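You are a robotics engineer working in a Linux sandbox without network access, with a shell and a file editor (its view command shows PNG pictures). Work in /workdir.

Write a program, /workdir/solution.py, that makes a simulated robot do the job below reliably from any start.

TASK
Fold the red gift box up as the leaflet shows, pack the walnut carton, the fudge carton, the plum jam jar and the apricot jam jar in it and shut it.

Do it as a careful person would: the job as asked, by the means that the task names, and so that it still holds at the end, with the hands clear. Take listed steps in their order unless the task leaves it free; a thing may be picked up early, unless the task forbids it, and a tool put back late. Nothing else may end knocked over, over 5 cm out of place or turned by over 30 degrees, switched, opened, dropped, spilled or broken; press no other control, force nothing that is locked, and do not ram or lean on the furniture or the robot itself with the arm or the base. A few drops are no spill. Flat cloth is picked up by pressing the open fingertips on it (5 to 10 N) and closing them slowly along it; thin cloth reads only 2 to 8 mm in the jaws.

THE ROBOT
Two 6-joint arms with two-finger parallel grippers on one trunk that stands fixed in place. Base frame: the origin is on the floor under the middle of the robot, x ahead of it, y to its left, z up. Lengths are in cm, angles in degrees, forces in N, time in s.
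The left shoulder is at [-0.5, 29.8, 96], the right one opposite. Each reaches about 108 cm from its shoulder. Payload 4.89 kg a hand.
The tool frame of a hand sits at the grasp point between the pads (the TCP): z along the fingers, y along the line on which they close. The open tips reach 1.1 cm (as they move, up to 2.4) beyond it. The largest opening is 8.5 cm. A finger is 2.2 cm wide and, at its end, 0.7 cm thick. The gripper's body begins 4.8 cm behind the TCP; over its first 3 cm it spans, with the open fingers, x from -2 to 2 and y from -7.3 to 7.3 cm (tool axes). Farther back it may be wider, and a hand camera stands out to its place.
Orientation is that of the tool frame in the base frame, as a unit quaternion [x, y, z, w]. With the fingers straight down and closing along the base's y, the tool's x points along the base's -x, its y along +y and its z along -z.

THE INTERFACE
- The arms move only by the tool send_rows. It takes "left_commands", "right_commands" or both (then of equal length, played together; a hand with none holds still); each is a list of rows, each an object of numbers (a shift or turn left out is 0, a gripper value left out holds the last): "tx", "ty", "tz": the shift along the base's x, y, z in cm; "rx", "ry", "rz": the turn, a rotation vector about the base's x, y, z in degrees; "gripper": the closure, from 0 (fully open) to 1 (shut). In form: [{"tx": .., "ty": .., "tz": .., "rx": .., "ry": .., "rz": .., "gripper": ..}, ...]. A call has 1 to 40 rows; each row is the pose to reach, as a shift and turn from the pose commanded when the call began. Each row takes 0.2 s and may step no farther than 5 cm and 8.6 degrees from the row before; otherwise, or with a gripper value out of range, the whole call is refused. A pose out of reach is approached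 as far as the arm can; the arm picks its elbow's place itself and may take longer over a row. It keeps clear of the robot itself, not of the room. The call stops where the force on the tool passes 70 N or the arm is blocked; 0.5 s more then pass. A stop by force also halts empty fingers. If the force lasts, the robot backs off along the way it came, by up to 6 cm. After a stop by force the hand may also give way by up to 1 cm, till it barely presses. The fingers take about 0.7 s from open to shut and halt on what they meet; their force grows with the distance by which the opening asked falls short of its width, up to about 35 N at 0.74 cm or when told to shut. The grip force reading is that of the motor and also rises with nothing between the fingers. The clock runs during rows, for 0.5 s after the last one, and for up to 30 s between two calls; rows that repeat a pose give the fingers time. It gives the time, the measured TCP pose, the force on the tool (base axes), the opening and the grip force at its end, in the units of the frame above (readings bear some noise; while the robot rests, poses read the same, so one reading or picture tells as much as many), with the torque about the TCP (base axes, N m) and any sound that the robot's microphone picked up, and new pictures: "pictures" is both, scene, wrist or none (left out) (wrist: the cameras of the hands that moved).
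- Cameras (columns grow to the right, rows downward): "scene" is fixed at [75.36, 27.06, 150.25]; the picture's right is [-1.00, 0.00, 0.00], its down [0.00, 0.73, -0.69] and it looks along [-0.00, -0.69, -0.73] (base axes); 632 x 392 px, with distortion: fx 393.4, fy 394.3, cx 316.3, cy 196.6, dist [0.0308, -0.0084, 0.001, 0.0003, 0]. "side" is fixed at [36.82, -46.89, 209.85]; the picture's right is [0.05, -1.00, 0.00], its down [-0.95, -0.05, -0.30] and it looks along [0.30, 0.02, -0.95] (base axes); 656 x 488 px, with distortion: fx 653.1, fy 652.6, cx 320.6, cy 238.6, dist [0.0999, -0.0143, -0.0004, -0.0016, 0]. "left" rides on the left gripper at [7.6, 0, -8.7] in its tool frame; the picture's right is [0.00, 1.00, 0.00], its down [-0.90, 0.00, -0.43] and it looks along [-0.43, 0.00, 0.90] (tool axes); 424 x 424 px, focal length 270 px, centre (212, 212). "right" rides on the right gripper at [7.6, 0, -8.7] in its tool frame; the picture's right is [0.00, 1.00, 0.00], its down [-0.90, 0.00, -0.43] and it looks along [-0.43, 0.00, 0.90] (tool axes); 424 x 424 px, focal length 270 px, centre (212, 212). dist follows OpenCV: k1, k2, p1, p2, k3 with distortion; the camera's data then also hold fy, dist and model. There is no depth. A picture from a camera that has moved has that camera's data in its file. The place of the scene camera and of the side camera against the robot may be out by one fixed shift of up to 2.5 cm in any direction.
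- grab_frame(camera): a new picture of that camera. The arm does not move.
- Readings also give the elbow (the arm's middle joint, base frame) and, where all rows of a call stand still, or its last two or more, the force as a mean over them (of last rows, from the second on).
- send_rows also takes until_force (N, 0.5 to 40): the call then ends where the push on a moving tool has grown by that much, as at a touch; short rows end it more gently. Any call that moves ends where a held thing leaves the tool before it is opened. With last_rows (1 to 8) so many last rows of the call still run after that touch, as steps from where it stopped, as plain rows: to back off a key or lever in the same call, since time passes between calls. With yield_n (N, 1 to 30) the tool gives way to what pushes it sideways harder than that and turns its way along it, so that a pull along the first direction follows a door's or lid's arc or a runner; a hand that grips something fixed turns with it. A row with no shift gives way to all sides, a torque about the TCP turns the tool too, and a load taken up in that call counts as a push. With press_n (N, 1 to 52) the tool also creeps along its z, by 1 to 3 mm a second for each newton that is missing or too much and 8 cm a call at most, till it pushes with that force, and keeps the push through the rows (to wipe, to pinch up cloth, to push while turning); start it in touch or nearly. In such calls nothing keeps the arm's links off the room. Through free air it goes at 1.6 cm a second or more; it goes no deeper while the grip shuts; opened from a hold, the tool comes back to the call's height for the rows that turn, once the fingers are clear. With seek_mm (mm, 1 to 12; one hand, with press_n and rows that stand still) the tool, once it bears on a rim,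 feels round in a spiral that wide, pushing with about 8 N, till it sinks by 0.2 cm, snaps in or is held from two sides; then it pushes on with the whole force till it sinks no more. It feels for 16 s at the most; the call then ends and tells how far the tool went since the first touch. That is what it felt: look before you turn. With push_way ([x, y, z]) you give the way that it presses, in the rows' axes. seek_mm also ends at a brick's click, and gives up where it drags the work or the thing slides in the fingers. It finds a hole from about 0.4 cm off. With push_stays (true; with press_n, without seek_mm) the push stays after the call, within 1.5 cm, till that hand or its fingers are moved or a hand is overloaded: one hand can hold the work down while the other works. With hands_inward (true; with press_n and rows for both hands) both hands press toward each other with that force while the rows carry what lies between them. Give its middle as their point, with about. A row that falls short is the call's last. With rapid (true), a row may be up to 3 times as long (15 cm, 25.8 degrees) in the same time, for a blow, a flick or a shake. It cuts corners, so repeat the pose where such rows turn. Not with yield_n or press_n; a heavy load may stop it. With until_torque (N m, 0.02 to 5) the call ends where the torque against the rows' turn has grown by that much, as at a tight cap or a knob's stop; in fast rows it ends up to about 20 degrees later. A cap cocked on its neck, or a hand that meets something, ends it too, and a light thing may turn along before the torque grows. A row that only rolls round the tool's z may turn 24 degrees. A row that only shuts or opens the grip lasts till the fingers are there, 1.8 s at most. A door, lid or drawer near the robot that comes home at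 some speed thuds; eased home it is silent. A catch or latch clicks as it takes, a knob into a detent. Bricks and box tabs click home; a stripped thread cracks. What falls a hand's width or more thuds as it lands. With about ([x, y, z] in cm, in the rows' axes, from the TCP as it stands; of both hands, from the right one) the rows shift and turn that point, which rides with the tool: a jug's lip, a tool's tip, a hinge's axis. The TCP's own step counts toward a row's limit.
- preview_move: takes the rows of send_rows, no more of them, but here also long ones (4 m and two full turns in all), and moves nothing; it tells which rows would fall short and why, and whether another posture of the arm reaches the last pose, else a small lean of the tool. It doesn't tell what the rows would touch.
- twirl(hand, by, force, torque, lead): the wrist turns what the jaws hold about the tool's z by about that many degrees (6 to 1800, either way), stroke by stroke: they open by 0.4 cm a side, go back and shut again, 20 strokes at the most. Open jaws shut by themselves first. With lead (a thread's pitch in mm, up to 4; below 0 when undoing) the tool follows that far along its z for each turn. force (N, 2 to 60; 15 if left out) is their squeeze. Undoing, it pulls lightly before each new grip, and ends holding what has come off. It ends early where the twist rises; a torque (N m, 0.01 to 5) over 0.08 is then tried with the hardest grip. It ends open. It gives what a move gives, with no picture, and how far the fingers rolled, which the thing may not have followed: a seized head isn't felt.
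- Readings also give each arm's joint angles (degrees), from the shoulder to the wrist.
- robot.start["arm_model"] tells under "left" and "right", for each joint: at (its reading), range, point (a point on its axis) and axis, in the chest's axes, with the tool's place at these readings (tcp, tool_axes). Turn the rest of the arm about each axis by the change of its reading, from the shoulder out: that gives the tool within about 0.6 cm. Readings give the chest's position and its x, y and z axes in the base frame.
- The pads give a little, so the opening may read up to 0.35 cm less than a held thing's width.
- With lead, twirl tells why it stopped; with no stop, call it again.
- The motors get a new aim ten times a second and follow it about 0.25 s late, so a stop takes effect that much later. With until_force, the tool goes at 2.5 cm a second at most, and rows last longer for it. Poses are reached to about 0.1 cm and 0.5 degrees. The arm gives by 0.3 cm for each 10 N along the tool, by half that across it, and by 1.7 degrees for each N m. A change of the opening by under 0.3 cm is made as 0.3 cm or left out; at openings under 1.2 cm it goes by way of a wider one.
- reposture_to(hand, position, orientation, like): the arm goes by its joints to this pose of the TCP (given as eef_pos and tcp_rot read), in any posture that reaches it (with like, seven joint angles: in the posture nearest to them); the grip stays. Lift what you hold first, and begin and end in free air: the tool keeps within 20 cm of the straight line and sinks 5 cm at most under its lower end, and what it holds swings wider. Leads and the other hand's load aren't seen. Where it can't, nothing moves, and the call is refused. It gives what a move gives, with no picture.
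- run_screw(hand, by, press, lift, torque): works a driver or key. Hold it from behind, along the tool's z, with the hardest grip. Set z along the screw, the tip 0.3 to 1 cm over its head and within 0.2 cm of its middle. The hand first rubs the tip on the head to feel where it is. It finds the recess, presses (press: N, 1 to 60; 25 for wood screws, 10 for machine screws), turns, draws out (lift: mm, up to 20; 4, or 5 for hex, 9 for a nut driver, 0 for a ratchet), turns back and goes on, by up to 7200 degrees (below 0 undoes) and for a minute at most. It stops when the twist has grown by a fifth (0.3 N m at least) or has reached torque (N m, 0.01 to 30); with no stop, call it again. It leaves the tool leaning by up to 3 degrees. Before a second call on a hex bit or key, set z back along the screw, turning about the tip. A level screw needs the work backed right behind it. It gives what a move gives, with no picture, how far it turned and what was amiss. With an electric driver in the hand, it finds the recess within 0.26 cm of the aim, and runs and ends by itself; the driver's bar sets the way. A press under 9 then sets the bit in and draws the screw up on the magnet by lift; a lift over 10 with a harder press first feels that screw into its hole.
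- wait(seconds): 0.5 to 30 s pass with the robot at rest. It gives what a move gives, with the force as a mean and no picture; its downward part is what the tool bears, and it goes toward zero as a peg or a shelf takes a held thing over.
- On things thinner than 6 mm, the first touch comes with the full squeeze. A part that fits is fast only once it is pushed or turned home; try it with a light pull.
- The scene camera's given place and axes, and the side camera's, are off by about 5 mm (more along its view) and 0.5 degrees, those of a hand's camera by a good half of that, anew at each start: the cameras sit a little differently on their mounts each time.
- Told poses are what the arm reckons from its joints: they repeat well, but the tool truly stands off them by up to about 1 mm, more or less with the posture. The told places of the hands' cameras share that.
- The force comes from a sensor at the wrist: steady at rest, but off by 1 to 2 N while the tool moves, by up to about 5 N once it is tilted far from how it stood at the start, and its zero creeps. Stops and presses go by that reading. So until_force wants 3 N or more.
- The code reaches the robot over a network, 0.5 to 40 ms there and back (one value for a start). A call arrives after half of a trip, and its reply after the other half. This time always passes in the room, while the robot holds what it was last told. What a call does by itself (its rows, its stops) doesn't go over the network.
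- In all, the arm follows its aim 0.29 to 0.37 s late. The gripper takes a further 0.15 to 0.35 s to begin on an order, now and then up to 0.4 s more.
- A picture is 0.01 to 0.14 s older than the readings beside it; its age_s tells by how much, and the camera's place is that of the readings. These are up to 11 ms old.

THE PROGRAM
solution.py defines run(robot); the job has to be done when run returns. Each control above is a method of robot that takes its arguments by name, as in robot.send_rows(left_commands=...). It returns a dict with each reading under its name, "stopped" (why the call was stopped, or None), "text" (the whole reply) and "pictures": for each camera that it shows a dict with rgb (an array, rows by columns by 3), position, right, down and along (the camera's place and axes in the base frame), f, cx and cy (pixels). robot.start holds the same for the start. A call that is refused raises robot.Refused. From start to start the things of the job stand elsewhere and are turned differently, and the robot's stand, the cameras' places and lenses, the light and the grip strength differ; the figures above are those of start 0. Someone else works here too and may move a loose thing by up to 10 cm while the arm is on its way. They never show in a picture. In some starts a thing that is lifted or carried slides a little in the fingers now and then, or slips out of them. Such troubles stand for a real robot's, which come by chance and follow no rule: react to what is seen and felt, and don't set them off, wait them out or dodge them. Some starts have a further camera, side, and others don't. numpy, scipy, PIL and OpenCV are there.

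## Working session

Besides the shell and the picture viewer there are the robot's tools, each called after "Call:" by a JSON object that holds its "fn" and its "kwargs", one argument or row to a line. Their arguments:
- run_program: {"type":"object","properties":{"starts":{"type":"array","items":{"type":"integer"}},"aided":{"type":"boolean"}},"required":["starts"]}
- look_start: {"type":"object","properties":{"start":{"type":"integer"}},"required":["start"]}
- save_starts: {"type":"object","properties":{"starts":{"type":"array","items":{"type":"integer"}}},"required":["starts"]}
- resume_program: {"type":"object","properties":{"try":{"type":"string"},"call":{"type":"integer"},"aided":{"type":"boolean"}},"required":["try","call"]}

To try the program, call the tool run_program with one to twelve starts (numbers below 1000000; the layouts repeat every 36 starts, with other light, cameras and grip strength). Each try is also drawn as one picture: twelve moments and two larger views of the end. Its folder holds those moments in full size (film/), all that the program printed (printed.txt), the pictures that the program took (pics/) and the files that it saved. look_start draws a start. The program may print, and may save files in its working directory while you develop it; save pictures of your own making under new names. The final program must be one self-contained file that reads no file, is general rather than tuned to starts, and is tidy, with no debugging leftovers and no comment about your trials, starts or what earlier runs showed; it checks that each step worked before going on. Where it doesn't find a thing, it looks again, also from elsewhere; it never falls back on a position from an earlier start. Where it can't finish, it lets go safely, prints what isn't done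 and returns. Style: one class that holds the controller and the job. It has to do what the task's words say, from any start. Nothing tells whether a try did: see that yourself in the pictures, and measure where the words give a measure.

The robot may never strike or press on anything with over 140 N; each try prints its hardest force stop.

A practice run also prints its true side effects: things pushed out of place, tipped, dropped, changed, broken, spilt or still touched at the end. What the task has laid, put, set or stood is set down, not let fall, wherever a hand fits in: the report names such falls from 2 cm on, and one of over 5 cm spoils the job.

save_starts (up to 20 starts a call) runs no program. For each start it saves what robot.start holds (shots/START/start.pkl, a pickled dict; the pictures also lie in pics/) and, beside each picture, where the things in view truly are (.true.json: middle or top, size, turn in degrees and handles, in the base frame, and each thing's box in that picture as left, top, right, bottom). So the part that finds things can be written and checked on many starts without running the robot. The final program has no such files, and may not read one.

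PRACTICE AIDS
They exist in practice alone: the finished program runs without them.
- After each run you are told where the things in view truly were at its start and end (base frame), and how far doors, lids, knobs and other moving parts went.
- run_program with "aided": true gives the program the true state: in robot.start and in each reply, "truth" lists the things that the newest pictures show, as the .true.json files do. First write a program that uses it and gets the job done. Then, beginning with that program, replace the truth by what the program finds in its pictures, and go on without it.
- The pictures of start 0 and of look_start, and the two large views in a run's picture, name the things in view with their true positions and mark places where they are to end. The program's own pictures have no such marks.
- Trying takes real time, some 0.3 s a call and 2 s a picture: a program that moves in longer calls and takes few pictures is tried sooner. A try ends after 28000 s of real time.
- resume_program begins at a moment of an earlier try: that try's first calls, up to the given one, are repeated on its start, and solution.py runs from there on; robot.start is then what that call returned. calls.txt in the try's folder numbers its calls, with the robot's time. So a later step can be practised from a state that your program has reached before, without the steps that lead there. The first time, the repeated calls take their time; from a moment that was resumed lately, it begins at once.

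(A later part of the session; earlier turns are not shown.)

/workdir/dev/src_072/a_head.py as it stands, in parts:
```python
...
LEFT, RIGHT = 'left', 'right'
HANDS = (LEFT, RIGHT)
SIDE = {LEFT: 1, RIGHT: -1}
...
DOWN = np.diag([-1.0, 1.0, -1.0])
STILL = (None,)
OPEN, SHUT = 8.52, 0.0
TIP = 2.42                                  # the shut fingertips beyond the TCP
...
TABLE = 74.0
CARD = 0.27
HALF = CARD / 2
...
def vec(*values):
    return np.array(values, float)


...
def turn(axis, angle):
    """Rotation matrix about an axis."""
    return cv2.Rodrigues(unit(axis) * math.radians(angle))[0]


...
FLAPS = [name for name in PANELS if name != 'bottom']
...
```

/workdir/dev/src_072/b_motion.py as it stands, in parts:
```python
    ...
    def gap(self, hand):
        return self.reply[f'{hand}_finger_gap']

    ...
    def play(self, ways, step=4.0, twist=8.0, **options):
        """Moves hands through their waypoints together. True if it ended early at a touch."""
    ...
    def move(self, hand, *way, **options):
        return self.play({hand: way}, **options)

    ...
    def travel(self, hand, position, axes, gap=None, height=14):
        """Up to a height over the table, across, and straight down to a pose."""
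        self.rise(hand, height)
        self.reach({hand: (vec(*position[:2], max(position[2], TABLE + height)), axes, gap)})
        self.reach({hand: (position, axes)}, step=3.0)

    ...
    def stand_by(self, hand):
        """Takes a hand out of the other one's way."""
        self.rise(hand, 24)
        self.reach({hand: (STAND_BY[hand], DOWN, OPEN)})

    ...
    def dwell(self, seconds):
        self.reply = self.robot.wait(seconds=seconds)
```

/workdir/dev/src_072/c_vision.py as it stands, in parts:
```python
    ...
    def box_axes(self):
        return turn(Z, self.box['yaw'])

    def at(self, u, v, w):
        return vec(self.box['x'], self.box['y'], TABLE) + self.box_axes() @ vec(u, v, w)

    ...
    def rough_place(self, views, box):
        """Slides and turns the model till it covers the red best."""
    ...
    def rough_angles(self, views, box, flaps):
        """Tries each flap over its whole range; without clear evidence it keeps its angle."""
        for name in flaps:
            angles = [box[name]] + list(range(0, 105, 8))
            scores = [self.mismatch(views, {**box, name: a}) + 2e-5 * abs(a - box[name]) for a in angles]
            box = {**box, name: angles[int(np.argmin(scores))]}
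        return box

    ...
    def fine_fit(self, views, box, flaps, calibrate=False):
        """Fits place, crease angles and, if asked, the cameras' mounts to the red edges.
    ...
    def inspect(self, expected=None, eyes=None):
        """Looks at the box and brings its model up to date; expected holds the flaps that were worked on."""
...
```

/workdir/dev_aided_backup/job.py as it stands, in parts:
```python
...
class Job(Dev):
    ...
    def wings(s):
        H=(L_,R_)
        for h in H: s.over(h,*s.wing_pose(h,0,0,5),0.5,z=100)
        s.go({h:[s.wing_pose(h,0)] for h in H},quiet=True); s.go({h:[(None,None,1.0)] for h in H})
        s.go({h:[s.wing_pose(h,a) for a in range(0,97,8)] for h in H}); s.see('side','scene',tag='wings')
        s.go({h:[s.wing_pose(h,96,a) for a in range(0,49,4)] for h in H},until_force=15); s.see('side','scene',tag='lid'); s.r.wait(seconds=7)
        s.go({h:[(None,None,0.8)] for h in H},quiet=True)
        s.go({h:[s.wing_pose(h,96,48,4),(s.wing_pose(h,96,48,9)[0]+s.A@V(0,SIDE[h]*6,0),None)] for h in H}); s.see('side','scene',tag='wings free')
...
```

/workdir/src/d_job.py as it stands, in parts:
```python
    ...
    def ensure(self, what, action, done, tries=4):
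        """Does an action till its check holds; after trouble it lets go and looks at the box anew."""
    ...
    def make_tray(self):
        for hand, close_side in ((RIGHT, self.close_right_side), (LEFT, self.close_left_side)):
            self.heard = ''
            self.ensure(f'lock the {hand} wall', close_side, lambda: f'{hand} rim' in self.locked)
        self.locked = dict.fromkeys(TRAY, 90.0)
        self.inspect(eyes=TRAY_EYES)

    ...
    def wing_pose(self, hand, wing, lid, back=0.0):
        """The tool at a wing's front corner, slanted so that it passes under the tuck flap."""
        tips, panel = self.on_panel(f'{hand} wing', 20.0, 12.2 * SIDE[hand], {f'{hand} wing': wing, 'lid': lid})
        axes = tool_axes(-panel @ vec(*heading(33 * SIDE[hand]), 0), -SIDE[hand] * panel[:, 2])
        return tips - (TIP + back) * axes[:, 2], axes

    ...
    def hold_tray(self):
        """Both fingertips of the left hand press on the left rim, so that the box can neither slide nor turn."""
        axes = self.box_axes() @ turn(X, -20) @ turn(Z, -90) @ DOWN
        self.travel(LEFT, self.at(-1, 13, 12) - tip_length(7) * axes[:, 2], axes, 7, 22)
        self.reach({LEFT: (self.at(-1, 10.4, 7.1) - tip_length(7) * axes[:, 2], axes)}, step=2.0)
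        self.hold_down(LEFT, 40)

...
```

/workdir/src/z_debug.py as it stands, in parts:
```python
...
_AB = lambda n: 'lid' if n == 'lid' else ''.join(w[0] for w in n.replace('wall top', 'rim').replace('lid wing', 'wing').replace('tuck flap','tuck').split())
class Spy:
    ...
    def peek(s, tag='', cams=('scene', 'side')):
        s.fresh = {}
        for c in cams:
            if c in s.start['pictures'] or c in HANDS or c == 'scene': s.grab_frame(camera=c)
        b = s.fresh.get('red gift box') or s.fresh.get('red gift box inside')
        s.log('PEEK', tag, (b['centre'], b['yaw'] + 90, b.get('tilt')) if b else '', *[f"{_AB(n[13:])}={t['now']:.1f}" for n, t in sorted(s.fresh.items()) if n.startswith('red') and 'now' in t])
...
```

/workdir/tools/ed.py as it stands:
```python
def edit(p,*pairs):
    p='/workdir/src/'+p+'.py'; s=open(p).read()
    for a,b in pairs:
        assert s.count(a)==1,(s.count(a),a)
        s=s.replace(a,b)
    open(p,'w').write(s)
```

Call:
{"fn": "run_program", "kwargs": {
  "starts": [120,121,122,123,124,125],
  "aided": true
}}

```text
start 120: the program ran to its end; ended at 662 s after 382 calls; force stops 1, the hardest at 70 N; side effects: none; picture: runs/080_start120/film.png
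truly, at the start (base frame, cm): red gift box middle [77.8, -29.9, 74.1], turned -87.0 degrees; walnut carton middle [92.4, -9.2, 75.1], turned -109.0 degrees; red gift box inside top [78.2, -29.9, 74.3], turned -87.0 degrees; fudge carton middle [90.5, -55.7, 75.1], turned -110.0 degrees; plum jam jar middle [67.4, -1.8, 76.0], turned -74.0 degrees; apricot jam jar middle [67.8, -59.0, 76.0], turned -52.0 degrees; jar lid middle [72.5, 12.0, 75.3], turned 0.0 degrees; red gift box right front ear middle [69.1, -42.6, 74.1], turned to -0.0 degrees (shut 90.0, open 0.0); red gift box front wall middle [68.4, -30.4, 74.1], turned to 0.0 degrees (shut 90.0, open 0.0); sauerkraut jar middle [77.5, 27.0, 80.2], turned -90.0 degrees; red gift box left front ear middle [67.8, -18.2, 74.1], turned to -0.0 degrees (shut 90.0, open 0.0); red gift box left inner wall middle [76.7, -9.6, 74.1], turned to 0.0 degrees (shut 90.0, open 0.0); airlock cap middle [83.5, 8.5, 74.8], turned 0.0 degrees; airlock float middle [83.5, 15.5, 75.7], turned 0.0 degrees; red gift box right outer wall middle [78.5, -43.0, 74.1], turned to 0.0 degrees (shut 90.0, open 0.0); red gift box left wall top middle [76.9, -13.1, 74.1], turned to 0.0 degrees (shut 90.0, open 0.0)
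truly, at the end (base frame, cm): red gift box middle [67.1, -23.0, 78.0], turned -97.0 degrees; walnut carton middle [64.7, -68.9, 75.1], turned -90.0 degrees; red gift box inside top [67.5, -23.0, 77.9], turned -97.0 degrees; fudge carton middle [90.5, -55.7, 75.1], turned -110.0 degrees; plum jam jar middle [74.0, -77.9, 76.0], turned -94.0 degrees; apricot jam jar middle [65.2, -77.9, 76.0], turned -52.0 degrees; red gift box right inner wall middle [70.3, -39.7, 84.4], turned to 15.9 degrees (shut 90.0, open 0.0); red gift box right front ear middle [63.9, -33.4, 84.7], turned to 63.5 degrees (shut 90.0, open 0.0); red gift box right wall top middle [68.6, -37.8, 82.0], turned to 1.2 degrees (shut 90.0, open 0.0); red gift box right outer wall middle [67.2, -35.2, 79.9], turned to 46.7 degrees (shut 90.0, open 0.0); sauerkraut jar middle [77.5, 27.0, 80.2], turned -90.0 degrees; jar lid middle [72.5, 12.0, 75.3], turned 0.0 degrees; red gift box right back ear middle [73.7, -34.6, 76.6], turned to 62.6 degrees (shut 90.0, open 0.0); red gift box front wall middle [62.7, -22.4, 85.1], turned to 57.5 degrees (shut 90.0, open 0.0); airlock float middle [83.5, 15.5, 75.7], turned 0.0 degrees; red gift box left inner wall middle [74.2, -7.9, 84.7], turned to 15.3 degrees (shut 90.0, open 0.0)
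truly, parts that move: red gift box right front ear turns from 90 (shut) to 0 (open) degrees: -0 at the start, -0.1 to 108.3 on the way, 63.5 at the end; red gift box front wall turns from 90 (shut) to 0 (open) degrees: 0 at the start, 0 to 105.6 on the way, 57.5 at the end; red gift box left front ear turns from 90 (shut) to 0 (open) degrees: -0 at the start, -0 to 112.2 on the way, 65.8 at the end; red gift box left inner wall turns from 90 (shut) to 0 (open) degrees: 0 at the start, 0 to 37.9 on the way, 15.3 at the end; red gift box right outer wall turns from 90 (shut) to 0 (open) degrees: 0 at the start, -0.1 to 101.1 on the way, 46.7 at the end; red gift box left wall top turns from 90 (shut) to 0 (open) degrees: 0 at the start, -0.3 to 8.6 on the way, 1.3 at the end; red gift box right inner wall turns from 90 (shut) to 0 (open) degrees: 0 at the start, 0 to 38.8 on the way, 15.9 at the end; red gift box right wall top turns from 90 (shut) to 0 (open) degrees: 0 at the start, -0.1 to 8.4 on the way, 1.2 at the end
#200 !! lift_inner_wall right the arm met something
inject crease_outer_wall left #338 1 2
#338 !! crease_outer_wall left the arm met something
inject stand_walls_up #357 8 13
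#357 !! stand_walls_up the arm met something
#376 !! inspect the box does not look as it should
Stopped: the box does not look as it should. Not done: folding the box up, packing, shutting the box.

start 121: the program ran to its end; ended at 630 s after 371 calls; force stops 1, the hardest at 70 N; side effects: none; picture: runs/080_start121/film.png
truly, at the start (base frame, cm): red gift box middle [77.2, -33.4, 74.1], turned -81.0 degrees; walnut carton middle [87.8, -9.3, 75.1], turned -62.0 degrees; red gift box inside top [77.6, -33.3, 74.3], turned -81.0 degrees; fudge carton middle [91.8, -51.3, 75.1], turned -84.0 degrees; plum jam jar middle [84.2, 0.7, 76.0], turned -67.0 degrees; apricot jam jar middle [65.9, -61.3, 76.0], turned -62.0 degrees; jar lid middle [72.5, 12.0, 75.3], turned 0.0 degrees; airlock cap middle [83.5, 8.5, 74.8], turned 0.0 degrees; airlock float middle [83.5, 15.5, 75.7], turned 0.0 degrees; sauerkraut jar middle [77.5, 27.0, 80.2], turned -90.0 degrees; red gift box left inner wall middle [74.1, -13.2, 74.1], turned to 0.0 degrees (shut 90.0, open 0.0); red gift box left wall top middle [74.7, -16.8, 74.1], turned to 0.0 degrees (shut 90.0, open 0.0); red gift box right front ear middle [69.8, -46.9, 74.1], turned to -0.0 degrees (shut 90.0, open 0.0); red gift box left outer wall middle [75.2, -20.4, 74.1], turned to 0.0 degrees (shut 90.0, open 0.0); red gift box left front ear middle [66.1, -22.7, 74.1], turned to -0.0 degrees (shut 90.0, open 0.0); red gift box front wall middle [67.9, -34.8, 74.1], turned to 0.0 degrees (shut 90.0, open 0.0)
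truly, at the end (base frame, cm): red gift box middle [70.9, -22.8, 78.2], turned -89.0 degrees; walnut carton middle [65.0, -69.0, 75.1], turned -90.0 degrees; red gift box inside top [71.3, -22.8, 78.1], turned -89.0 degrees; fudge carton middle [91.8, -51.3, 75.1], turned -84.0 degrees; plum jam jar middle [74.2, -78.0, 76.0], turned -94.0 degrees; apricot jam jar middle [65.3, -78.0, 76.0], turned -62.0 degrees; red gift box right front ear middle [69.6, -33.6, 84.9], turned to 62.6 degrees (shut 90.0, open 0.0); red gift box right inner wall middle [76.7, -39.0, 84.3], turned to 15.8 degrees (shut 90.0, open 0.0); red gift box right wall top middle [74.6, -37.4, 82.0], turned to 1.2 degrees (shut 90.0, open 0.0); red gift box right outer wall middle [72.8, -34.9, 80.0], turned to 46.1 degrees (shut 90.0, open 0.0); jar lid middle [72.5, 12.0, 75.3], turned 0.0 degrees; red gift box front wall middle [67.0, -22.9, 85.5], turned to 60.8 degrees (shut 90.0, open 0.0); red gift box right back ear middle [78.9, -33.4, 76.6], turned to 62.9 degrees (shut 90.0, open 0.0); airlock float middle [83.5, 15.5, 75.7], turned 0.0 degrees; red gift box left inner wall middle [76.1, -6.6, 84.5], turned to 15.2 degrees (shut 90.0, open 0.0); airlock cap middle [83.5, 8.5, 74.8], turned 0.0 degrees
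truly, parts that move: red gift box left inner wall turns from 90 (shut) to 0 (open) degrees: 0 at the start, 0 to 37.7 on the way, 15.2 at the end; red gift box left wall top turns from 90 (shut) to 0 (open) degrees: 0 at the start, -0.3 to 7.8 on the way, 1.2 at the end; red gift box right front ear turns from 90 (shut) to 0 (open) degrees: -0 at the start, -0 to 106.7 on the way, 62.6 at the end; red gift box left outer wall turns from 90 (shut) to 0 (open) degrees: 0 at the start, -0.1 to 102.1 on the way, 48.2 at the end; red gift box left front ear turns from 90 (shut) to 0 (open) degrees: -0 at the start, -0 to 109.7 on the way, 64.5 at the end; red gift box front wall turns from 90 (shut) to 0 (open) degrees: 0 at the start, 0 to 105 on the way, 60.8 at the end; red gift box right wall top turns from 90 (shut) to 0 (open) degrees: 0 at the start, -0.2 to 7.8 on the way, 1.2 at the end; red gift box right inner wall turns from 90 (shut) to 0 (open) degrees: 0 at the start, 0 to 38.8 on the way, 15.8 at the end
#83 !! lift_front_wall the arm met something
inject crease_outer_wall right #304 5 7
#304 !! crease_outer_wall right the arm met something
inject stand_walls_up #347 11 12
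#347 !! stand_walls_up the arm met something
#365 !! inspect the box does not look as it should
Stopped: the box does not look as it should. Not done: folding the box up, packing, shutting the box.

start 122: the program ran to its end; ended at 1331 s after 714 calls; force stops 0; side effects: none; picture: runs/080_start122/film.png
truly, at the start (base frame, cm): red gift box middle [76.6, -29.0, 74.1], turned -101.0 degrees; walnut carton middle [95.1, -4.8, 75.1], turned -82.0 degrees; red gift box inside top [76.9, -29.0, 74.3], turned -101.0 degrees; fudge carton middle [84.9, -53.3, 75.1], turned -122.0 degrees; plum jam jar middle [67.3, -1.5, 76.0], turned -76.0 degrees; apricot jam jar middle [73.8, -59.2, 76.0], turned -91.0 degrees; red gift box right front ear middle [65.1, -39.2, 74.1], turned to -0.0 degrees (shut 90.0, open 0.0); red gift box right inner wall middle [72.7, -49.0, 74.1], turned to 0.0 degrees (shut 90.0, open 0.0); red gift box right wall top middle [73.4, -45.4, 74.1], turned to 0.0 degrees (shut 90.0, open 0.0); red gift box right outer wall middle [74.1, -41.9, 74.1], turned to 0.0 degrees (shut 90.0, open 0.0); jar lid middle [72.5, 12.0, 75.3], turned 0.0 degrees; red gift box front wall middle [67.3, -27.2, 74.1], turned to 0.0 degrees (shut 90.0, open 0.0); red gift box left front ear middle [69.7, -15.2, 74.1], turned to -0.0 degrees (shut 90.0, open 0.0); red gift box right back ear middle [83.4, -42.7, 74.1], turned to 0.0 degrees (shut 90.0, open 0.0); red gift box left inner wall middle [80.4, -9.0, 74.1], turned to 0.0 degrees (shut 90.0, open 0.0); airlock cap middle [83.5, 8.5, 74.8], turned 0.0 degrees
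truly, at the end (base frame, cm): red gift box middle [71.6, -25.6, 74.1], turned -97.0 degrees; walnut carton middle [72.5, -20.5, 75.4], turned -96.0 degrees; red gift box inside top [72.0, -25.6, 74.3], turned -97.0 degrees; fudge carton middle [71.9, -31.2, 75.4], turned -98.0 degrees; plum jam jar middle [75.2, -26.3, 76.3], turned -114.0 degrees; apricot jam jar middle [69.6, -25.5, 76.3], turned -99.0 degrees; red gift box right lid wing middle [72.7, -36.1, 85.8], turned to 47.8 degrees (shut 90.0, open 0.0); red gift box right wall top middle [70.5, -35.0, 80.7], turned to 94.0 degrees (shut 90.0, open 0.0); red gift box tuck flap middle [71.6, -25.6, 94.2], turned to 18.7 degrees (shut 90.0, open 0.0); red gift box right front ear middle [67.2, -34.6, 77.3], turned to 89.5 degrees (shut 90.0, open 0.0); red gift box right outer wall middle [70.5, -35.3, 77.5], turned to 89.6 degrees (shut 90.0, open 0.0); red gift box right inner wall middle [70.6, -34.6, 77.5], turned to 85.4 degrees (shut 90.0, open 0.0); jar lid middle [72.5, 12.0, 75.3], turned 0.0 degrees; red gift box right back ear middle [73.9, -35.4, 77.3], turned to 89.5 degrees (shut 90.0, open 0.0); red gift box lid middle [75.6, -26.0, 86.3], turned to 21.6 degrees (shut 90.0, open 0.0); red gift box front wall middle [65.5, -24.9, 77.4], turned to 90.0 degrees (shut 90.0, open 0.0)
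truly, parts that move: red gift box right front ear turns from 90 (shut) to 0 (open) degrees: -0 at the start, -0 to 112.2 on the way, 89.5 at the end; red gift box right inner wall turns from 90 (shut) to 0 (open) degrees: 0 at the start, 0 to 107.2 on the way, 85.4 at the end; red gift box right wall top turns from 90 (shut) to 0 (open) degrees: 0 at the start, 0 to 99.4 on the way, 94 at the end; red gift box right outer wall turns from 90 (shut) to 0 (open) degrees: 0 at the start, -0.1 to 103.6 on the way, 89.6 at the end; red gift box front wall turns from 90 (shut) to 0 (open) degrees: 0 at the start, 0 to 105.4 on the way, 90 at the end; red gift box left front ear turns from 90 (shut) to 0 (open) degrees: -0 at the start, -0 to 110.7 on the way, 89.5 at the end; red gift box right back ear turns from 90 (shut) to 0 (open) degrees: 0 at the start, 0 to 109.9 on the way, 89.5 at the end; red gift box left inner wall turns from 90 (shut) to 0 (open) degrees: 0 at the start, 0 to 101.6 on the way, 85.4 at the end
inject crease_outer_wall left #297 5 7
#297 !! crease_outer_wall left the arm met something
inject stand_walls_up #317 1 3
#317 !! stand_walls_up the arm met something
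inject lock_side left #409 2 5
#409 !! lock_side left the arm met something
inject start_wings #586 10 13
#586 !! start_wings the arm met something
#629 !! shut_lid the arm met something
inject shut_lid #646 1 4
#646 !! shut_lid the arm met something
#666 !! shut_lid the lid caught on the way
#695 !! shut_lid the lid caught on the way
#708 !! shut could not shut the lid: the lid caught on the way
Stopped: could not shut the lid: the lid caught on the way. Not done: shutting the box.

start 123: the program ran to its end; ended at 1255 s after 699 calls; force stops 0; side effects: none; picture: runs/080_start123/film.png
truly, at the start (base frame, cm): red gift box middle [73.0, -33.5, 74.1], turned -81.0 degrees; walnut carton middle [94.5, -7.0, 75.1], turned -105.0 degrees; red gift box inside top [73.4, -33.4, 74.3], turned -81.0 degrees; fudge carton middle [85.5, -58.1, 75.1], turned -58.0 degrees; plum jam jar middle [88.9, 0.2, 76.0], turned -91.0 degrees; apricot jam jar middle [65.9, -55.5, 76.0], turned -67.0 degrees; stoneware weight middle [70.5, 41.0, 75.4], turned 0.0 degrees; red gift box right front ear middle [65.6, -47.0, 74.1], turned to -0.0 degrees (shut 90.0, open 0.0); red gift box right inner wall middle [76.1, -53.6, 74.1], turned to 0.0 degrees (shut 90.0, open 0.0); red gift box right wall top middle [75.5, -50.1, 74.1], turned to 0.0 degrees (shut 90.0, open 0.0); red gift box right outer wall middle [75.0, -46.5, 74.1], turned to 0.0 degrees (shut 90.0, open 0.0); red gift box front wall middle [63.7, -34.9, 74.1], turned to 0.0 degrees (shut 90.0, open 0.0); airlock body middle [81.5, 41.0, 77.7], turned 0.0 degrees; sauerkraut jar middle [77.5, 27.0, 80.2], turned -90.0 degrees
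truly, at the end (base frame, cm): red gift box middle [73.4, -22.0, 74.1], turned -91.0 degrees; walnut carton middle [73.8, -16.8, 75.4], turned -89.0 degrees; red gift box inside top [73.8, -22.0, 74.3], turned -91.0 degrees; fudge carton middle [74.2, -27.3, 75.4], turned -89.0 degrees; plum jam jar middle [76.8, -22.0, 76.3], turned -122.0 degrees; apricot jam jar middle [71.5, -22.0, 76.3], turned -59.0 degrees; sauerkraut jar middle [77.5, 27.0, 80.2], turned -90.0 degrees; jar lid middle [72.5, 12.0, 75.3], turned 0.0 degrees; red gift box right wall top middle [73.3, -31.6, 80.7], turned to 90.5 degrees (shut 90.0, open 0.0); red gift box right front ear middle [69.9, -31.5, 77.3], turned to 89.5 degrees (shut 90.0, open 0.0); red gift box right outer wall middle [73.3, -31.9, 77.5], turned to 89.6 degrees (shut 90.0, open 0.0); red gift box right lid wing middle [73.4, -30.8, 78.1], turned to 89.1 degrees (shut 90.0, open 0.0); red gift box right inner wall middle [73.3, -31.2, 77.5], turned to 88.9 degrees (shut 90.0, open 0.0); red gift box right back ear middle [76.7, -31.6, 77.3], turned to 89.5 degrees (shut 90.0, open 0.0); airlock float middle [83.5, 15.5, 75.7], turned 0.0 degrees; red gift box lid middle [73.5, -22.0, 80.5], turned to 91.5 degrees (shut 90.0, open 0.0)
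truly, parts that move: red gift box right front ear turns from 90 (shut) to 0 (open) degrees: -0 at the start, -0 to 112.7 on the way, 89.5 at the end; red gift box right inner wall turns from 90 (shut) to 0 (open) degrees: 0 at the start, 0 to 100.2 on the way, 88.9 at the end; red gift box right wall top turns from 90 (shut) to 0 (open) degrees: 0 at the start, -0.1 to 99.5 on the way, 90.5 at the end; red gift box right outer wall turns from 90 (shut) to 0 (open) degrees: 0 at the start, -0.1 to 103.8 on the way, 89.6 at the end; red gift box front wall turns from 90 (shut) to 0 (open) degrees: 0 at the start, 0 to 104.9 on the way, 89.4 at the end; red gift box right back ear turns from 90 (shut) to 0 (open) degrees: 0 at the start, 0 to 109 on the way, 89.5 at the end; red gift box left front ear turns from 90 (shut) to 0 (open) degrees: -0 at the start, -0 to 107 on the way, 89.5 at the end; red gift box left inner wall turns from 90 (shut) to 0 (open) degrees: 0 at the start, 0 to 110.4 on the way, 89.8 at the end
inject crease_back_wall #257 18 24
#257 !! crease_back_wall the arm met something
inject lock_side right #361 1 1
#361 !! lock_side right the arm met something
inject lock_side left #441 1 1
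#441 !! lock_side left the arm met something
inject crease_tuck #605 7 8
#605 !! crease_tuck the arm met something
inject shut_lid #656 2 14
#656 !! shut_lid the arm met something
The gift box is folded, packed and shut.

start 124: the program ran to its end; ended at 1247 s after 641 calls; force stops 0; side effects: none; picture: runs/080_start124/film.png
truly, at the start (base frame, cm): red gift box middle [76.3, -33.9, 74.1], turned -88.0 degrees; walnut carton middle [93.4, -8.6, 75.1], turned -94.0 degrees; red gift box inside top [76.7, -33.9, 74.3], turned -88.0 degrees; fudge carton middle [89.9, -54.8, 75.1], turned -100.0 degrees; plum jam jar middle [70.6, -0.3, 76.0], turned -78.0 degrees; apricot jam jar middle [85.2, -61.9, 76.0], turned -90.0 degrees; jar lid middle [72.5, 12.0, 75.3], turned 0.0 degrees; red gift box left front ear middle [66.5, -22.0, 74.1], turned to -0.0 degrees (shut 90.0, open 0.0); red gift box left inner wall middle [75.5, -13.5, 74.1], turned to 0.0 degrees (shut 90.0, open 0.0); red gift box left wall top middle [75.7, -17.1, 74.1], turned to 0.0 degrees (shut 90.0, open 0.0); red gift box left outer wall middle [75.8, -20.7, 74.1], turned to 0.0 degrees (shut 90.0, open 0.0); red gift box right front ear middle [67.4, -46.5, 74.1], turned to -0.0 degrees (shut 90.0, open 0.0); airlock cap middle [83.5, 8.5, 74.8], turned 0.0 degrees; red gift box front wall middle [66.9, -34.2, 74.1], turned to 0.0 degrees (shut 90.0, open 0.0); airlock float middle [83.5, 15.5, 75.7], turned 0.0 degrees; sauerkraut jar middle [77.5, 27.0, 80.2], turned -90.0 degrees
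truly, at the end (base frame, cm): red gift box middle [73.7, -22.7, 74.1], turned -85.0 degrees; walnut carton middle [73.2, -17.7, 75.4], turned -84.0 degrees; red gift box inside top [74.1, -22.7, 74.3], turned -85.0 degrees; fudge carton middle [74.5, -28.0, 75.4], turned -85.0 degrees; plum jam jar middle [77.1, -22.5, 76.3], turned -103.0 degrees; apricot jam jar middle [71.3, -23.0, 76.3], turned -85.0 degrees; sauerkraut jar middle [77.5, 27.0, 80.2], turned -90.0 degrees; jar lid middle [72.5, 12.0, 75.3], turned 0.0 degrees; red gift box right wall top middle [74.6, -32.2, 80.8], turned to 90.1 degrees (shut 90.0, open 0.0); red gift box right front ear middle [71.2, -32.5, 77.4], turned to 89.5 degrees (shut 90.0, open 0.0); red gift box right outer wall middle [74.6, -32.6, 77.5], turned to 89.6 degrees (shut 90.0, open 0.0); red gift box right lid wing middle [74.6, -31.4, 78.1], turned to 89.1 degrees (shut 90.0, open 0.0); red gift box right inner wall middle [74.5, -31.8, 77.5], turned to 89.2 degrees (shut 90.0, open 0.0); red gift box right back ear middle [77.9, -31.9, 77.3], turned to 89.6 degrees (shut 90.0, open 0.0); airlock float middle [83.5, 15.5, 75.7], turned 0.0 degrees; red gift box front wall middle [67.6, -23.3, 77.4], turned to 89.3 degrees (shut 90.0, open 0.0)
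truly, parts that move: red gift box left front ear turns from 90 (shut) to 0 (open) degrees: -0 at the start, -0 to 116.7 on the way, 89.5 at the end; red gift box left inner wall turns from 90 (shut) to 0 (open) degrees: 0 at the start, 0 to 107.5 on the way, 87.6 at the end; red gift box left wall top turns from 90 (shut) to 0 (open) degrees: 0 at the start, -0.3 to 99 on the way, 92.7 at the end; red gift box left outer wall turns from 90 (shut) to 0 (open) degrees: 0 at the start, -0.1 to 106 on the way, 89.6 at the end; red gift box right front ear turns from 90 (shut) to 0 (open) degrees: -0 at the start, -0 to 111.1 on the way, 89.5 at the end; red gift box front wall turns from 90 (shut) to 0 (open) degrees: 0 at the start, 0 to 105.6 on the way, 89.3 at the end; red gift box right inner wall turns from 90 (shut) to 0 (open) degrees: 0 at the start, 0 to 110.1 on the way, 89.2 at the end; red gift box right wall top turns from 90 (shut) to 0 (open) degrees: 0 at the start, 0 to 99.4 on the way, 90.1 at the end
inject fold_back_ear left #140 2 2
#140 !! fold_back_ear left the arm met something
inject lock_side right #324 1 1
#324 !! lock_side right the arm met something
inject lock_side left #383 1 1
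#383 !! lock_side left the arm met something
inject start_wings #563 3 13
#563 !! start_wings the arm met something
inject shut_lid #602 1 4
#602 !! shut_lid the arm met something
The gift box is folded, packed and shut.

start 125: the program ran to its end; ended at 627 s after 359 calls; force stops 0; side effects: none; picture: runs/080_start125/film.png
truly, at the start (base frame, cm): red gift box middle [74.4, -32.1, 74.1], turned -80.0 degrees; walnut carton middle [97.9, -7.6, 75.1], turned -88.0 degrees; red gift box inside top [74.8, -32.0, 74.3], turned -80.0 degrees; fudge carton middle [89.5, -58.4, 75.1], turned -111.0 degrees; plum jam jar middle [83.5, -1.1, 76.0], turned -73.0 degrees; apricot jam jar middle [64.9, -51.3, 76.0], turned -92.0 degrees; jar lid middle [72.5, 12.0, 75.3], turned 0.0 degrees; red gift box left inner wall middle [71.0, -12.0, 74.1], turned to 0.0 degrees (shut 90.0, open 0.0); airlock cap middle [83.5, 8.5, 74.8], turned 0.0 degrees; red gift box left wall top middle [71.6, -15.6, 74.1], turned to 0.0 degrees (shut 90.0, open 0.0); airlock float middle [83.5, 15.5, 75.7], turned 0.0 degrees; sauerkraut jar middle [77.5, 27.0, 80.2], turned -90.0 degrees; red gift box right front ear middle [67.2, -45.7, 74.1], turned to -0.0 degrees (shut 90.0, open 0.0); red gift box left front ear middle [63.2, -21.6, 74.1], turned to -0.0 degrees (shut 90.0, open 0.0); red gift box left outer wall middle [72.2, -19.1, 74.1], turned to 0.0 degrees (shut 90.0, open 0.0); red gift box right inner wall middle [77.8, -52.2, 74.1], turned to 0.0 degrees (shut 90.0, open 0.0)
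truly, at the end (base frame, cm): red gift box middle [70.0, -22.8, 78.2], turned -90.0 degrees; walnut carton middle [64.8, -68.9, 75.1], turned -90.0 degrees; red gift box inside top [70.4, -22.8, 78.1], turned -90.0 degrees; fudge carton middle [89.5, -58.4, 75.1], turned -111.0 degrees; plum jam jar middle [74.0, -78.0, 76.0], turned -99.0 degrees; apricot jam jar middle [65.1, -77.9, 76.0], turned -92.0 degrees; red gift box right front ear middle [68.4, -33.4, 84.9], turned to 64.7 degrees (shut 90.0, open 0.0); red gift box right inner wall middle [75.5, -38.7, 84.6], turned to 16.4 degrees (shut 90.0, open 0.0); red gift box right wall top middle [73.4, -37.2, 82.2], turned to 1.3 degrees (shut 90.0, open 0.0); sauerkraut jar middle [77.5, 27.0, 80.2], turned -90.0 degrees; red gift box right outer wall middle [71.6, -34.8, 80.1], turned to 48.9 degrees (shut 90.0, open 0.0); jar lid middle [72.5, 12.0, 75.3], turned 0.0 degrees; red gift box front wall middle [66.0, -22.8, 85.5], turned to 60.5 degrees (shut 90.0, open 0.0); red gift box right back ear middle [77.7, -33.5, 76.6], turned to 63.2 degrees (shut 90.0, open 0.0); airlock float middle [83.5, 15.5, 75.7], turned 0.0 degrees; red gift box left inner wall middle [75.5, -6.6, 84.4], turned to 14.7 degrees (shut 90.0, open 0.0)
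truly, parts that move: red gift box left inner wall turns from 90 (shut) to 0 (open) degrees: 0 at the start, 0 to 39.5 on the way, 14.7 at the end; red gift box left wall top turns from 90 (shut) to 0 (open) degrees: 0 at the start, -2 to 8.5 on the way, 1 at the end; red gift box right front ear turns from 90 (shut) to 0 (open) degrees: -0 at the start, -0 to 110.1 on the way, 64.7 at the end; red gift box left front ear turns from 90 (shut) to 0 (open) degrees: -0 at the start, -0 to 107.6 on the way, 63.2 at the end; red gift box left outer wall turns from 90 (shut) to 0 (open) degrees: 0 at the start, -0.1 to 100.8 on the way, 47.5 at the end; red gift box right inner wall turns from 90 (shut) to 0 (open) degrees: 0 at the start, 0 to 40 on the way, 16.4 at the end; red gift box right wall top turns from 90 (shut) to 0 (open) degrees: 0 at the start, 0 to 13.2 on the way, 1.3 at the end; red gift box left back ear turns from 90 (shut) to 0 (open) degrees: 0 at the start, 0 to 108.2 on the way, 62.1 at the end
inject crease_back_wall #256 6 6
#256 !! crease_back_wall the arm met something
inject stand_walls_up #337 4 8
#337 !! stand_walls_up the arm met something
#353 !! inspect the box does not look as it should
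Stopped: the box does not look as it should. Not done: folding the box up, packing, shutting the box.
```

```bash
cd /workdir
grep -A22 "INJECT stand_walls_up" runs/080_start121/log.txt | cut -c1-150; grep -B3 "!! lift_inner_wall" runs/080_start120/log.txt | cut -c1-190;  sed -n '/INJECT start_wings/,$p' runs/080_start122/log.txt | grep -E " > |SEE|!!|INJ" | cut -c1-170; grep -h SEE runs/080_start121/log.txt | tail -3 | cut -c1-230
```

```text
#346 598s INJECT stand_walls_up 11 of 12
#347 601s   .  l[11] [ 75.16 -12.43  90.02] F[0.7 0.2 0.5] g6.99 STOP injected stop
#347 601s !! stand_walls_up the arm met something
#347 601s > let_go
#348 602s   .  l[1] [ 75.11 -12.45  89.93] F[0.7 1.2 0.3] g8.53 
#349 604s   .  l[2] [ 75.11 -12.44  90.48] F[ 0.8  1.2 -0.2] g8.53 
#350 605s   .  l[3] [ 75.01 -12.34 100.06] F[0.2 1.2 0.4] g8.53  TEXT left hand out of reach, approached as far as the arm can: row 3 (row 3: joint 3 
#351 606s   .  r[1] [ 61.57 -28.61  80.51] F[ 0.4 -0.5 -0.2] g1.8 
#352 607s   .  r[2] [ 61.58 -28.61  81.19] F[ 0.5 -0.3 -0.6] g1.8 
#353 609s   .  r[6] [ 61.57 -28.66 102.02] F[ 0.7 -0.5 -0.4] g1.8 
#354 612s   .  r[13] [ 57.99 -55.03 103.99] F[ 0.3  0.3 -0.2] g8.53 
#355 615s   .  l[12] [ 67.95  -7.49 103.08] F[ 0.9  0.  -1. ] g8.53 r[12] [ 68.06 -38.79 103.13] F[-1.  -1.3  0.9] g8.53 
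#356 616s   .  l[3] [ 67.95  -7.53 103.07] F[ 1.  -0.1 -0.8] g8.53 
#357 617s   .  l[2] [ 68.02  -7.47 103.18] F[ 0.4 -0.1 -1.2] g8.53 
#360 619s   .  l[3] [ 64.5   -5.43 107.61] F[ 0.9  0.1 -0.9] g8.53 r[3] [ 64.53 -40.8  107.51] F[ 0.  -0.5  1.2] g8.53 
#363 621s   .  l[3] [ 70.17  -8.69 108.37] F[ 0.  -0.2 -0.7] g8.53 r[3] [ 70.23 -37.6  108.3 ] F[-1.  -0.5  0.9] g8.53 
#365 621s !! inspect the box does not look as it should
#365 621s > let_go
#366 623s   .  l[1] [ 70.17  -8.69 108.35] F[ 0.  -0.2 -0.6] g8.53 
#367 624s   .  l[2] [ 70.15  -8.67 108.95] F[ 0.4 -0.1 -1.4] g8.53 
#368 627s   .  l[11] [ 54.99  24.98 104.05] F[0.6 0.5 0. ] g8.53 
#369 627s   .  r[1] [ 70.18 -37.65 108.25] F[-0.4 -0.7  0.7] g8.53 
#370 628s   .  r[2] [ 70.16 -37.65 108.79] F[-0.6 -0.4  1. ] g8.53 
#198 325s   . {'press_n': 42, 'push_stays': True} l[7] [ 68.64 -18.94  76.6 ] F[-8.4  2.8 41.9] g4.55 
#199 329s   .  r[12] [ 68.07 -48.37  87.98] F[0.2 0.  0.1] g0.0 (lF[-8.  2. 42.]) 
#200 331s   .  r[5] [ 68.03 -48.46  76.48] F[-0.8  0.6  4.2] g0.0 STOP stopped in row 5 (right hand): the force on the tool passed its limit at 70 N (the reading
#200 331s !! lift_inner_wall the arm met something
#585 1084s INJECT start_wings 10 of 13
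#586 1088s !! start_wings the arm met something
#586 1088s > let_go
#599 1107s SEE 0.90 [ 74.31 -22.77   6.81] ([74.1, -22.8], 6.0) lid=16/14 t=8/7 lw=58/55 rw=54/53
#600 1111s > start_wings
#621 1153s SEE 0.84 [ 74.99 -22.98   9.1 ] ([74.8, -23.0], 9.0) lid=29/26 t=5/8 lw=85/83 rw=85/84
#621 1153s > shut_lid
#629 1169s !! shut_lid the arm met something
#629 1169s > let_go
#643 1196s SEE 0.88 [ 75.34 -23.28   8.31] ([75.1, -23.4], 8.0) lid=20/20 t=18/19 lw=56/55 rw=60/59
#644 1199s > shut_lid
#645 1202s INJECT shut_lid 1 of 4
#646 1203s !! shut_lid the arm met something
#646 1203s > let_go
#656 1217s SEE 0.87 [ 75.32 -23.28   8.33] ([75.1, -23.4], 8.0) lid=20/20 t=18/19 lw=56/55 rw=60/59
#657 1220s > shut_lid
#666 1240s !! shut_lid the lid caught on the way
#666 1240s > let_go
#683 1266s SEE 0.87 [ 75.69 -24.1   -2.22] ([75.5, -24.1], -2.0) lid=23/24 t=21/19 lw=62/59 rw=50/51
#684 1270s > shut_lid
#695 1296s !! shut_lid the lid caught on the way
#695 1296s > let_go
#707 1320s SEE 0.78 [ 71.77 -25.53  -6.47] ([71.6, -25.6], -7.0) lid=22/22 t=21/19 lw=55/55 rw=48/48
#708 1323s !! shut could not shut the lid: the lid caught on the way
#708 1323s > let_go
#291 490s SEE 0.92 [ 67.79 -23.06  -0.4 ] ([67.9, -23.0], 0.0) fw=63/60 bw=40/39 lfe=61/60 lbe=64/62 liw=10/13 rfe=58/58 rbe=65/63 riw=14/14
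#316 540s SEE 0.89 [ 67.9  -23.08  -0.49] ([67.9, -23.1], -1.0) fw=55 bw=40 lfe=63/60 lbe=64/62 liw=10/13 rfe=69/66 rbe=65/63 row=55/55 riw=18/16
#341 588s SEE 0.92 [ 67.96 -23.14  -0.29] ([68.0, -23.1], 0.0) fw=54/52 bw=40 lfe=66/66 lbe=64/62 low=57/57 lr=4/1 liw=15/15 rfe=66/65 rbe=65/63 row=54/54 riw=19/16
```

```bash
cd /workdir; ls runs/080_start121/film | tail -14 | tr '\n' ' '; python3 - <<'E'
from PIL import Image
im=Image.open('/workdir/runs/080_start121/film.png'); im.crop((0,400,1280,1000)).save('/workdir/view/a.png')
E
```

```text
00_0s.png 01_26s.png 02_65s.png 03_88s.png 04_113s.png 05_160s.png 06_199s.png 07_281s.png 08_349s.png 09_431s.png 10_592s.png 11_630s.png 
```

View /workdir/view/a.png

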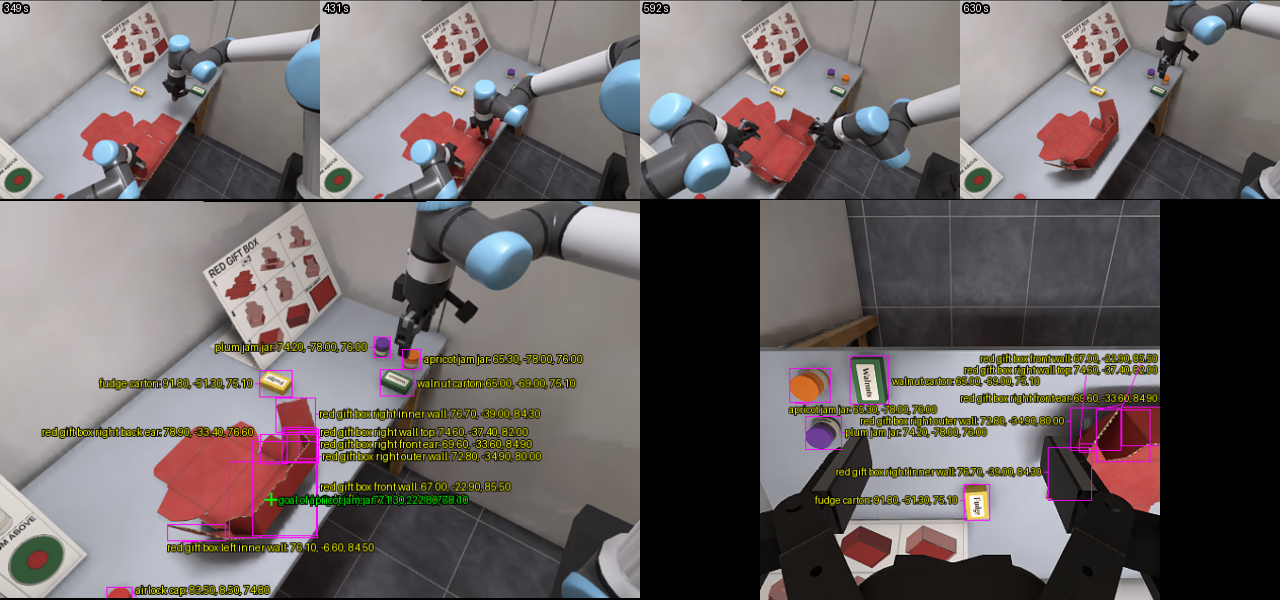

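```bash
cd /workdir; PYTHONPATH=tools python3 - <<'E'
from ed import edit
edit('c_vision',("""        placed = {'bottom': (turn(Z, box['yaw']), vec(box['x'], box['y'], TABLE + HALF))}
""","""        level = turn(Z, box['yaw'])
        tipped = level @ turn(Y, box['tip'])
        placed = {'bottom': (tipped, vec(box['x'], box['y'], TABLE + HALF) + (level - tipped) @ vec(6.15, 0, 0))}
"""),
("dict(x=x, y=y, yaw=yaw)","dict(x=x, y=y, yaw=yaw, tip=0)"),
("""        \"\"\"Looks at the box and brings its model up to date; expected holds the flaps that were worked on.\"\"\"
""","""        \"\"\"Looks at the box and brings its model up to date; expected holds the flaps that were worked on.

        A blank that doesn't fit may have tipped over its back crease, onto the lid.\"\"\"
"""),
("""            box = {**self.box, **expected, **self.locked}
            for flaps in (expected, loose if attempt else expected):
                box = self.rough_place(views, self.rough_angles(views, box, flaps))
            box, agreement = self.fine_fit(views, box, loose)
            if agreement > 0.62:
                self.box = box
                return views
""","""            for stance in [{'tip': 0}] + [{'tip': 42, 'back wall': 42, 'lid': 0}] * (not self.locked):
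                box = {**self.box, **expected, **self.locked, **stance}
                for flaps in (expected, loose if attempt else expected):
                    box = self.rough_place(views, self.rough_angles(views, box, flaps))
                box, agreement = self.fine_fit(views, box, loose + ['tip'] * bool(box['tip']))
                if agreement > 0.62:
                    self.box = box
                    return views
"""))
edit('d_job',("""    def crease(self, flap, least, action, *args):
""","""    def right_blank(self):
        \"\"\"Presses the bottom of a blank that has tipped onto its lid down again.\"\"\"
        axes = self.box_axes() @ turn(Y, 15) @ DOWN
        position = self.at(1.5, 0, CARD + 0.5) - TIP * axes[:, 2]
        self.travel(RIGHT, position + 8 * Z, axes, SHUT, 24)
        self.move(RIGHT, (position,), STILL, step=0.4, until_force=6)
        self.move(RIGHT, (position + 5 * Z,), step=1.0)
        self.inspect()

    def crease(self, flap, least, action, *args):
"""),
("""        self.ensure('draw the blank closer',""","""        self.ensure('right the blank', self.right_blank, lambda: not self.box['tip'])
        self.ensure('draw the blank closer',"""),
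("""        self.play({hand: [(None, None, SHUT)] for hand in HANDS})
        if not all(0.12 < self.gap(hand) < 0.7 for hand in HANDS):
            raise RuntimeError('a wing is not between the fingers')
        self.play({hand: [self.wing_pose(hand, a, lid) for a in np.linspace(wings[hand], 96, 13)] for hand in HANDS})
        if self.play({hand: [self.wing_pose(hand, 96, a) for a in np.linspace(lid, 50, 13)] for hand in HANDS},
                     until_force=15):
            raise RuntimeError('the wings caught on the side walls')
        self.dwell(7)
        self.play({hand: [(None, None, 2.6), STILL, self.wing_pose(hand, 96, 50, 4)] for hand in HANDS})
        for hand in HANDS:
            position, axes = self.aims[hand]
            aside = self.box_axes() @ Y * SIDE[hand]
            steeper = turn(self.box_axes() @ Y, 12) @ axes
            self.move(hand, (position + 3 * aside,), (position + 9 * aside + Z, steeper), (position + 12 * aside + 12 * Z,))
        self.inspect({'lid': 26, 'left wing': 82, 'right wing': 82})

    def wings_are_in(self):
        return self.box['lid'] > 17 and all(self.box[f'{hand} wing'] > 68 for hand in HANDS)
""","""        try:
            self.play({hand: [(None, None, SHUT)] for hand in HANDS})
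            if not all(0.12 < self.gap(hand) < 0.7 for hand in HANDS):
                raise RuntimeError('a wing is not between the fingers')
            self.play({hand: [self.wing_pose(hand, a, lid) for a in np.linspace(wings[hand], 96, 13)] for hand in HANDS})
            if self.play({hand: [self.wing_pose(hand, 96, a) for a in np.linspace(lid, 50, 13)] for hand in HANDS},
                         until_force=15):
                raise RuntimeError('the wings caught on the side walls')
            self.dwell(7)
        finally:
            self.leave_wings()
        self.inspect({'lid': 26, 'left wing': 82, 'right wing': 82})

    def leave_wings(self):
        \"\"\"Backs both hands off the wings and takes them out from under the tuck flap.\"\"\"
        self.play({hand: [(None, None, 2.6), STILL, (position - 4 * axes[:, 2],)]
                   for hand, (position, axes) in self.aims.items()})
        for hand in HANDS:
            position, axes = self.aims[hand]
            aside = self.box_axes() @ Y * SIDE[hand]
            steeper = turn(self.box_axes() @ Y, 12) @ axes
            self.move(hand, (position + 3 * aside,), (position + 9 * aside + Z, steeper),
                      (position + 12 * aside + 12 * Z,))

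    def wings_are_in(self):
        lid = self.box['lid']
        return lid > 45 or lid > 17 and all(self.box[f'{hand} wing'] > 68 for hand in HANDS)
"""),
("""        self.hold_tray()
        lid = min(""","""        self.ensure('fold the wings in', self.start_wings, self.wings_are_in)
        self.hold_tray()
        lid = min("""),
("""        self.crease('tuck', 48, self.crease_tuck)
        self.ensure('fold the wings in', self.start_wings, self.wings_are_in)
""","""        self.crease('tuck', 48, self.crease_tuck)
"""))
edit('z_debug',("vars(g).update(pickle.loads(RESUME['state']));","vars(g).update(pickle.loads(RESUME['state'])); g.box and g.box.setdefault('tip', 0);"),
("""*[f"{_AB(n)}={self.box[n]:.0f}" +""","""f"tip={self.box['tip']:.0f}" * bool(self.box['tip']), *[f"{_AB(n)}={self.box[n]:.0f}" +"""),
("'clear_work_place crease_blank","'right_blank clear_work_place crease_blank"))
E
cat > dev/x3.py <<'E'
g.pressing = {}
g.inspect(dict((n, v) for n, v in g.box.items() if n in FLAPS))
g.stand_by(LEFT)
g.make_tray()
r.peek('tray')
E
python3 tools/build.py resume 080_start121 354 "$(cat dev/x3.py)"
```

```text
unused: set()
```

Call:
{"fn": "resume_program", "kwargs": {
  "try": "080_start121",
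  "call": 354,
  "aided": true
}}

```text
start 121: the program ran to its end; ended at 835 s after 114 calls; force stops 1, the hardest at 70 N; side effects: none; picture: runs/081_start121/film.png
truly, at the start (base frame, cm): red gift box middle [77.2, -33.4, 74.1], turned -81.0 degrees; walnut carton middle [87.8, -9.3, 75.1], turned -62.0 degrees; red gift box inside top [77.6, -33.3, 74.3], turned -81.0 degrees; fudge carton middle [91.8, -51.3, 75.1], turned -84.0 degrees; plum jam jar middle [84.2, 0.7, 76.0], turned -67.0 degrees; apricot jam jar middle [65.9, -61.3, 76.0], turned -62.0 degrees; jar lid middle [72.5, 12.0, 75.3], turned 0.0 degrees; airlock cap middle [83.5, 8.5, 74.8], turned 0.0 degrees; airlock float middle [83.5, 15.5, 75.7], turned 0.0 degrees; sauerkraut jar middle [77.5, 27.0, 80.2], turned -90.0 degrees; red gift box left inner wall middle [74.1, -13.2, 74.1], turned to 0.0 degrees (shut 90.0, open 0.0); red gift box left wall top middle [74.7, -16.8, 74.1], turned to 0.0 degrees (shut 90.0, open 0.0); red gift box right front ear middle [69.8, -46.9, 74.1], turned to -0.0 degrees (shut 90.0, open 0.0); red gift box left outer wall middle [75.2, -20.4, 74.1], turned to 0.0 degrees (shut 90.0, open 0.0); red gift box left front ear middle [66.1, -22.7, 74.1], turned to -0.0 degrees (shut 90.0, open 0.0); red gift box front wall middle [67.9, -34.8, 74.1], turned to 0.0 degrees (shut 90.0, open 0.0)
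truly, at the end (base frame, cm): red gift box middle [69.6, -22.7, 74.1], turned -88.0 degrees; walnut carton middle [65.0, -69.0, 75.1], turned -90.0 degrees; red gift box inside top [70.0, -22.7, 74.3], turned -88.0 degrees; fudge carton middle [91.8, -51.3, 75.1], turned -84.0 degrees; plum jam jar middle [74.2, -78.0, 76.0], turned -94.0 degrees; apricot jam jar middle [65.3, -78.0, 76.0], turned -62.0 degrees; red gift box tuck flap middle [76.4, -22.5, 95.7], turned to -0.0 degrees (shut 90.0, open 0.0); red gift box left lid wing middle [75.7, -11.3, 86.8], turned to -1.3 degrees (shut 90.0, open 0.0); red gift box right lid wing middle [76.4, -33.7, 86.8], turned to 1.1 degrees (shut 90.0, open 0.0); red gift box left wall top middle [69.2, -13.2, 80.7], turned to 91.6 degrees (shut 90.0, open 0.0); red gift box right wall top middle [70.0, -32.2, 80.7], turned to 93.1 degrees (shut 90.0, open 0.0); red gift box lid middle [76.1, -22.5, 86.7], turned to -1.0 degrees (shut 90.0, open 0.0); red gift box left front ear middle [65.8, -13.4, 77.4], turned to 89.5 degrees (shut 90.0, open 0.0); red gift box right front ear middle [66.5, -32.4, 77.4], turned to 89.5 degrees (shut 90.0, open 0.0); red gift box left outer wall middle [69.2, -12.9, 77.5], turned to 89.6 degrees (shut 90.0, open 0.0); red gift box left inner wall middle [69.3, -13.6, 77.5], turned to 87.7 degrees (shut 90.0, open 0.0)
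truly, parts that move: red gift box left inner wall turns from 90 (shut) to 0 (open) degrees: 0 at the start, 0 to 109.6 on the way, 87.7 at the end; red gift box left wall top turns from 90 (shut) to 0 (open) degrees: 0 at the start, -0.3 to 99.4 on the way, 91.6 at the end; red gift box right front ear turns from 90 (shut) to 0 (open) degrees: -0 at the start, -0 to 112.1 on the way, 89.5 at the end; red gift box left outer wall turns from 90 (shut) to 0 (open) degrees: 0 at the start, -0.1 to 104 on the way, 89.6 at the end; red gift box left front ear turns from 90 (shut) to 0 (open) degrees: -0 at the start, -0 to 112.6 on the way, 89.5 at the end; red gift box front wall turns from 90 (shut) to 0 (open) degrees: 0 at the start, 0 to 105 on the way, 89.3 at the end; red gift box right wall top turns from 90 (shut) to 0 (open) degrees: 0 at the start, -0.2 to 99.3 on the way, 93.1 at the end; red gift box right inner wall turns from 90 (shut) to 0 (open) degrees: 0 at the start, 0 to 106.3 on the way, 86.3 at the end
```

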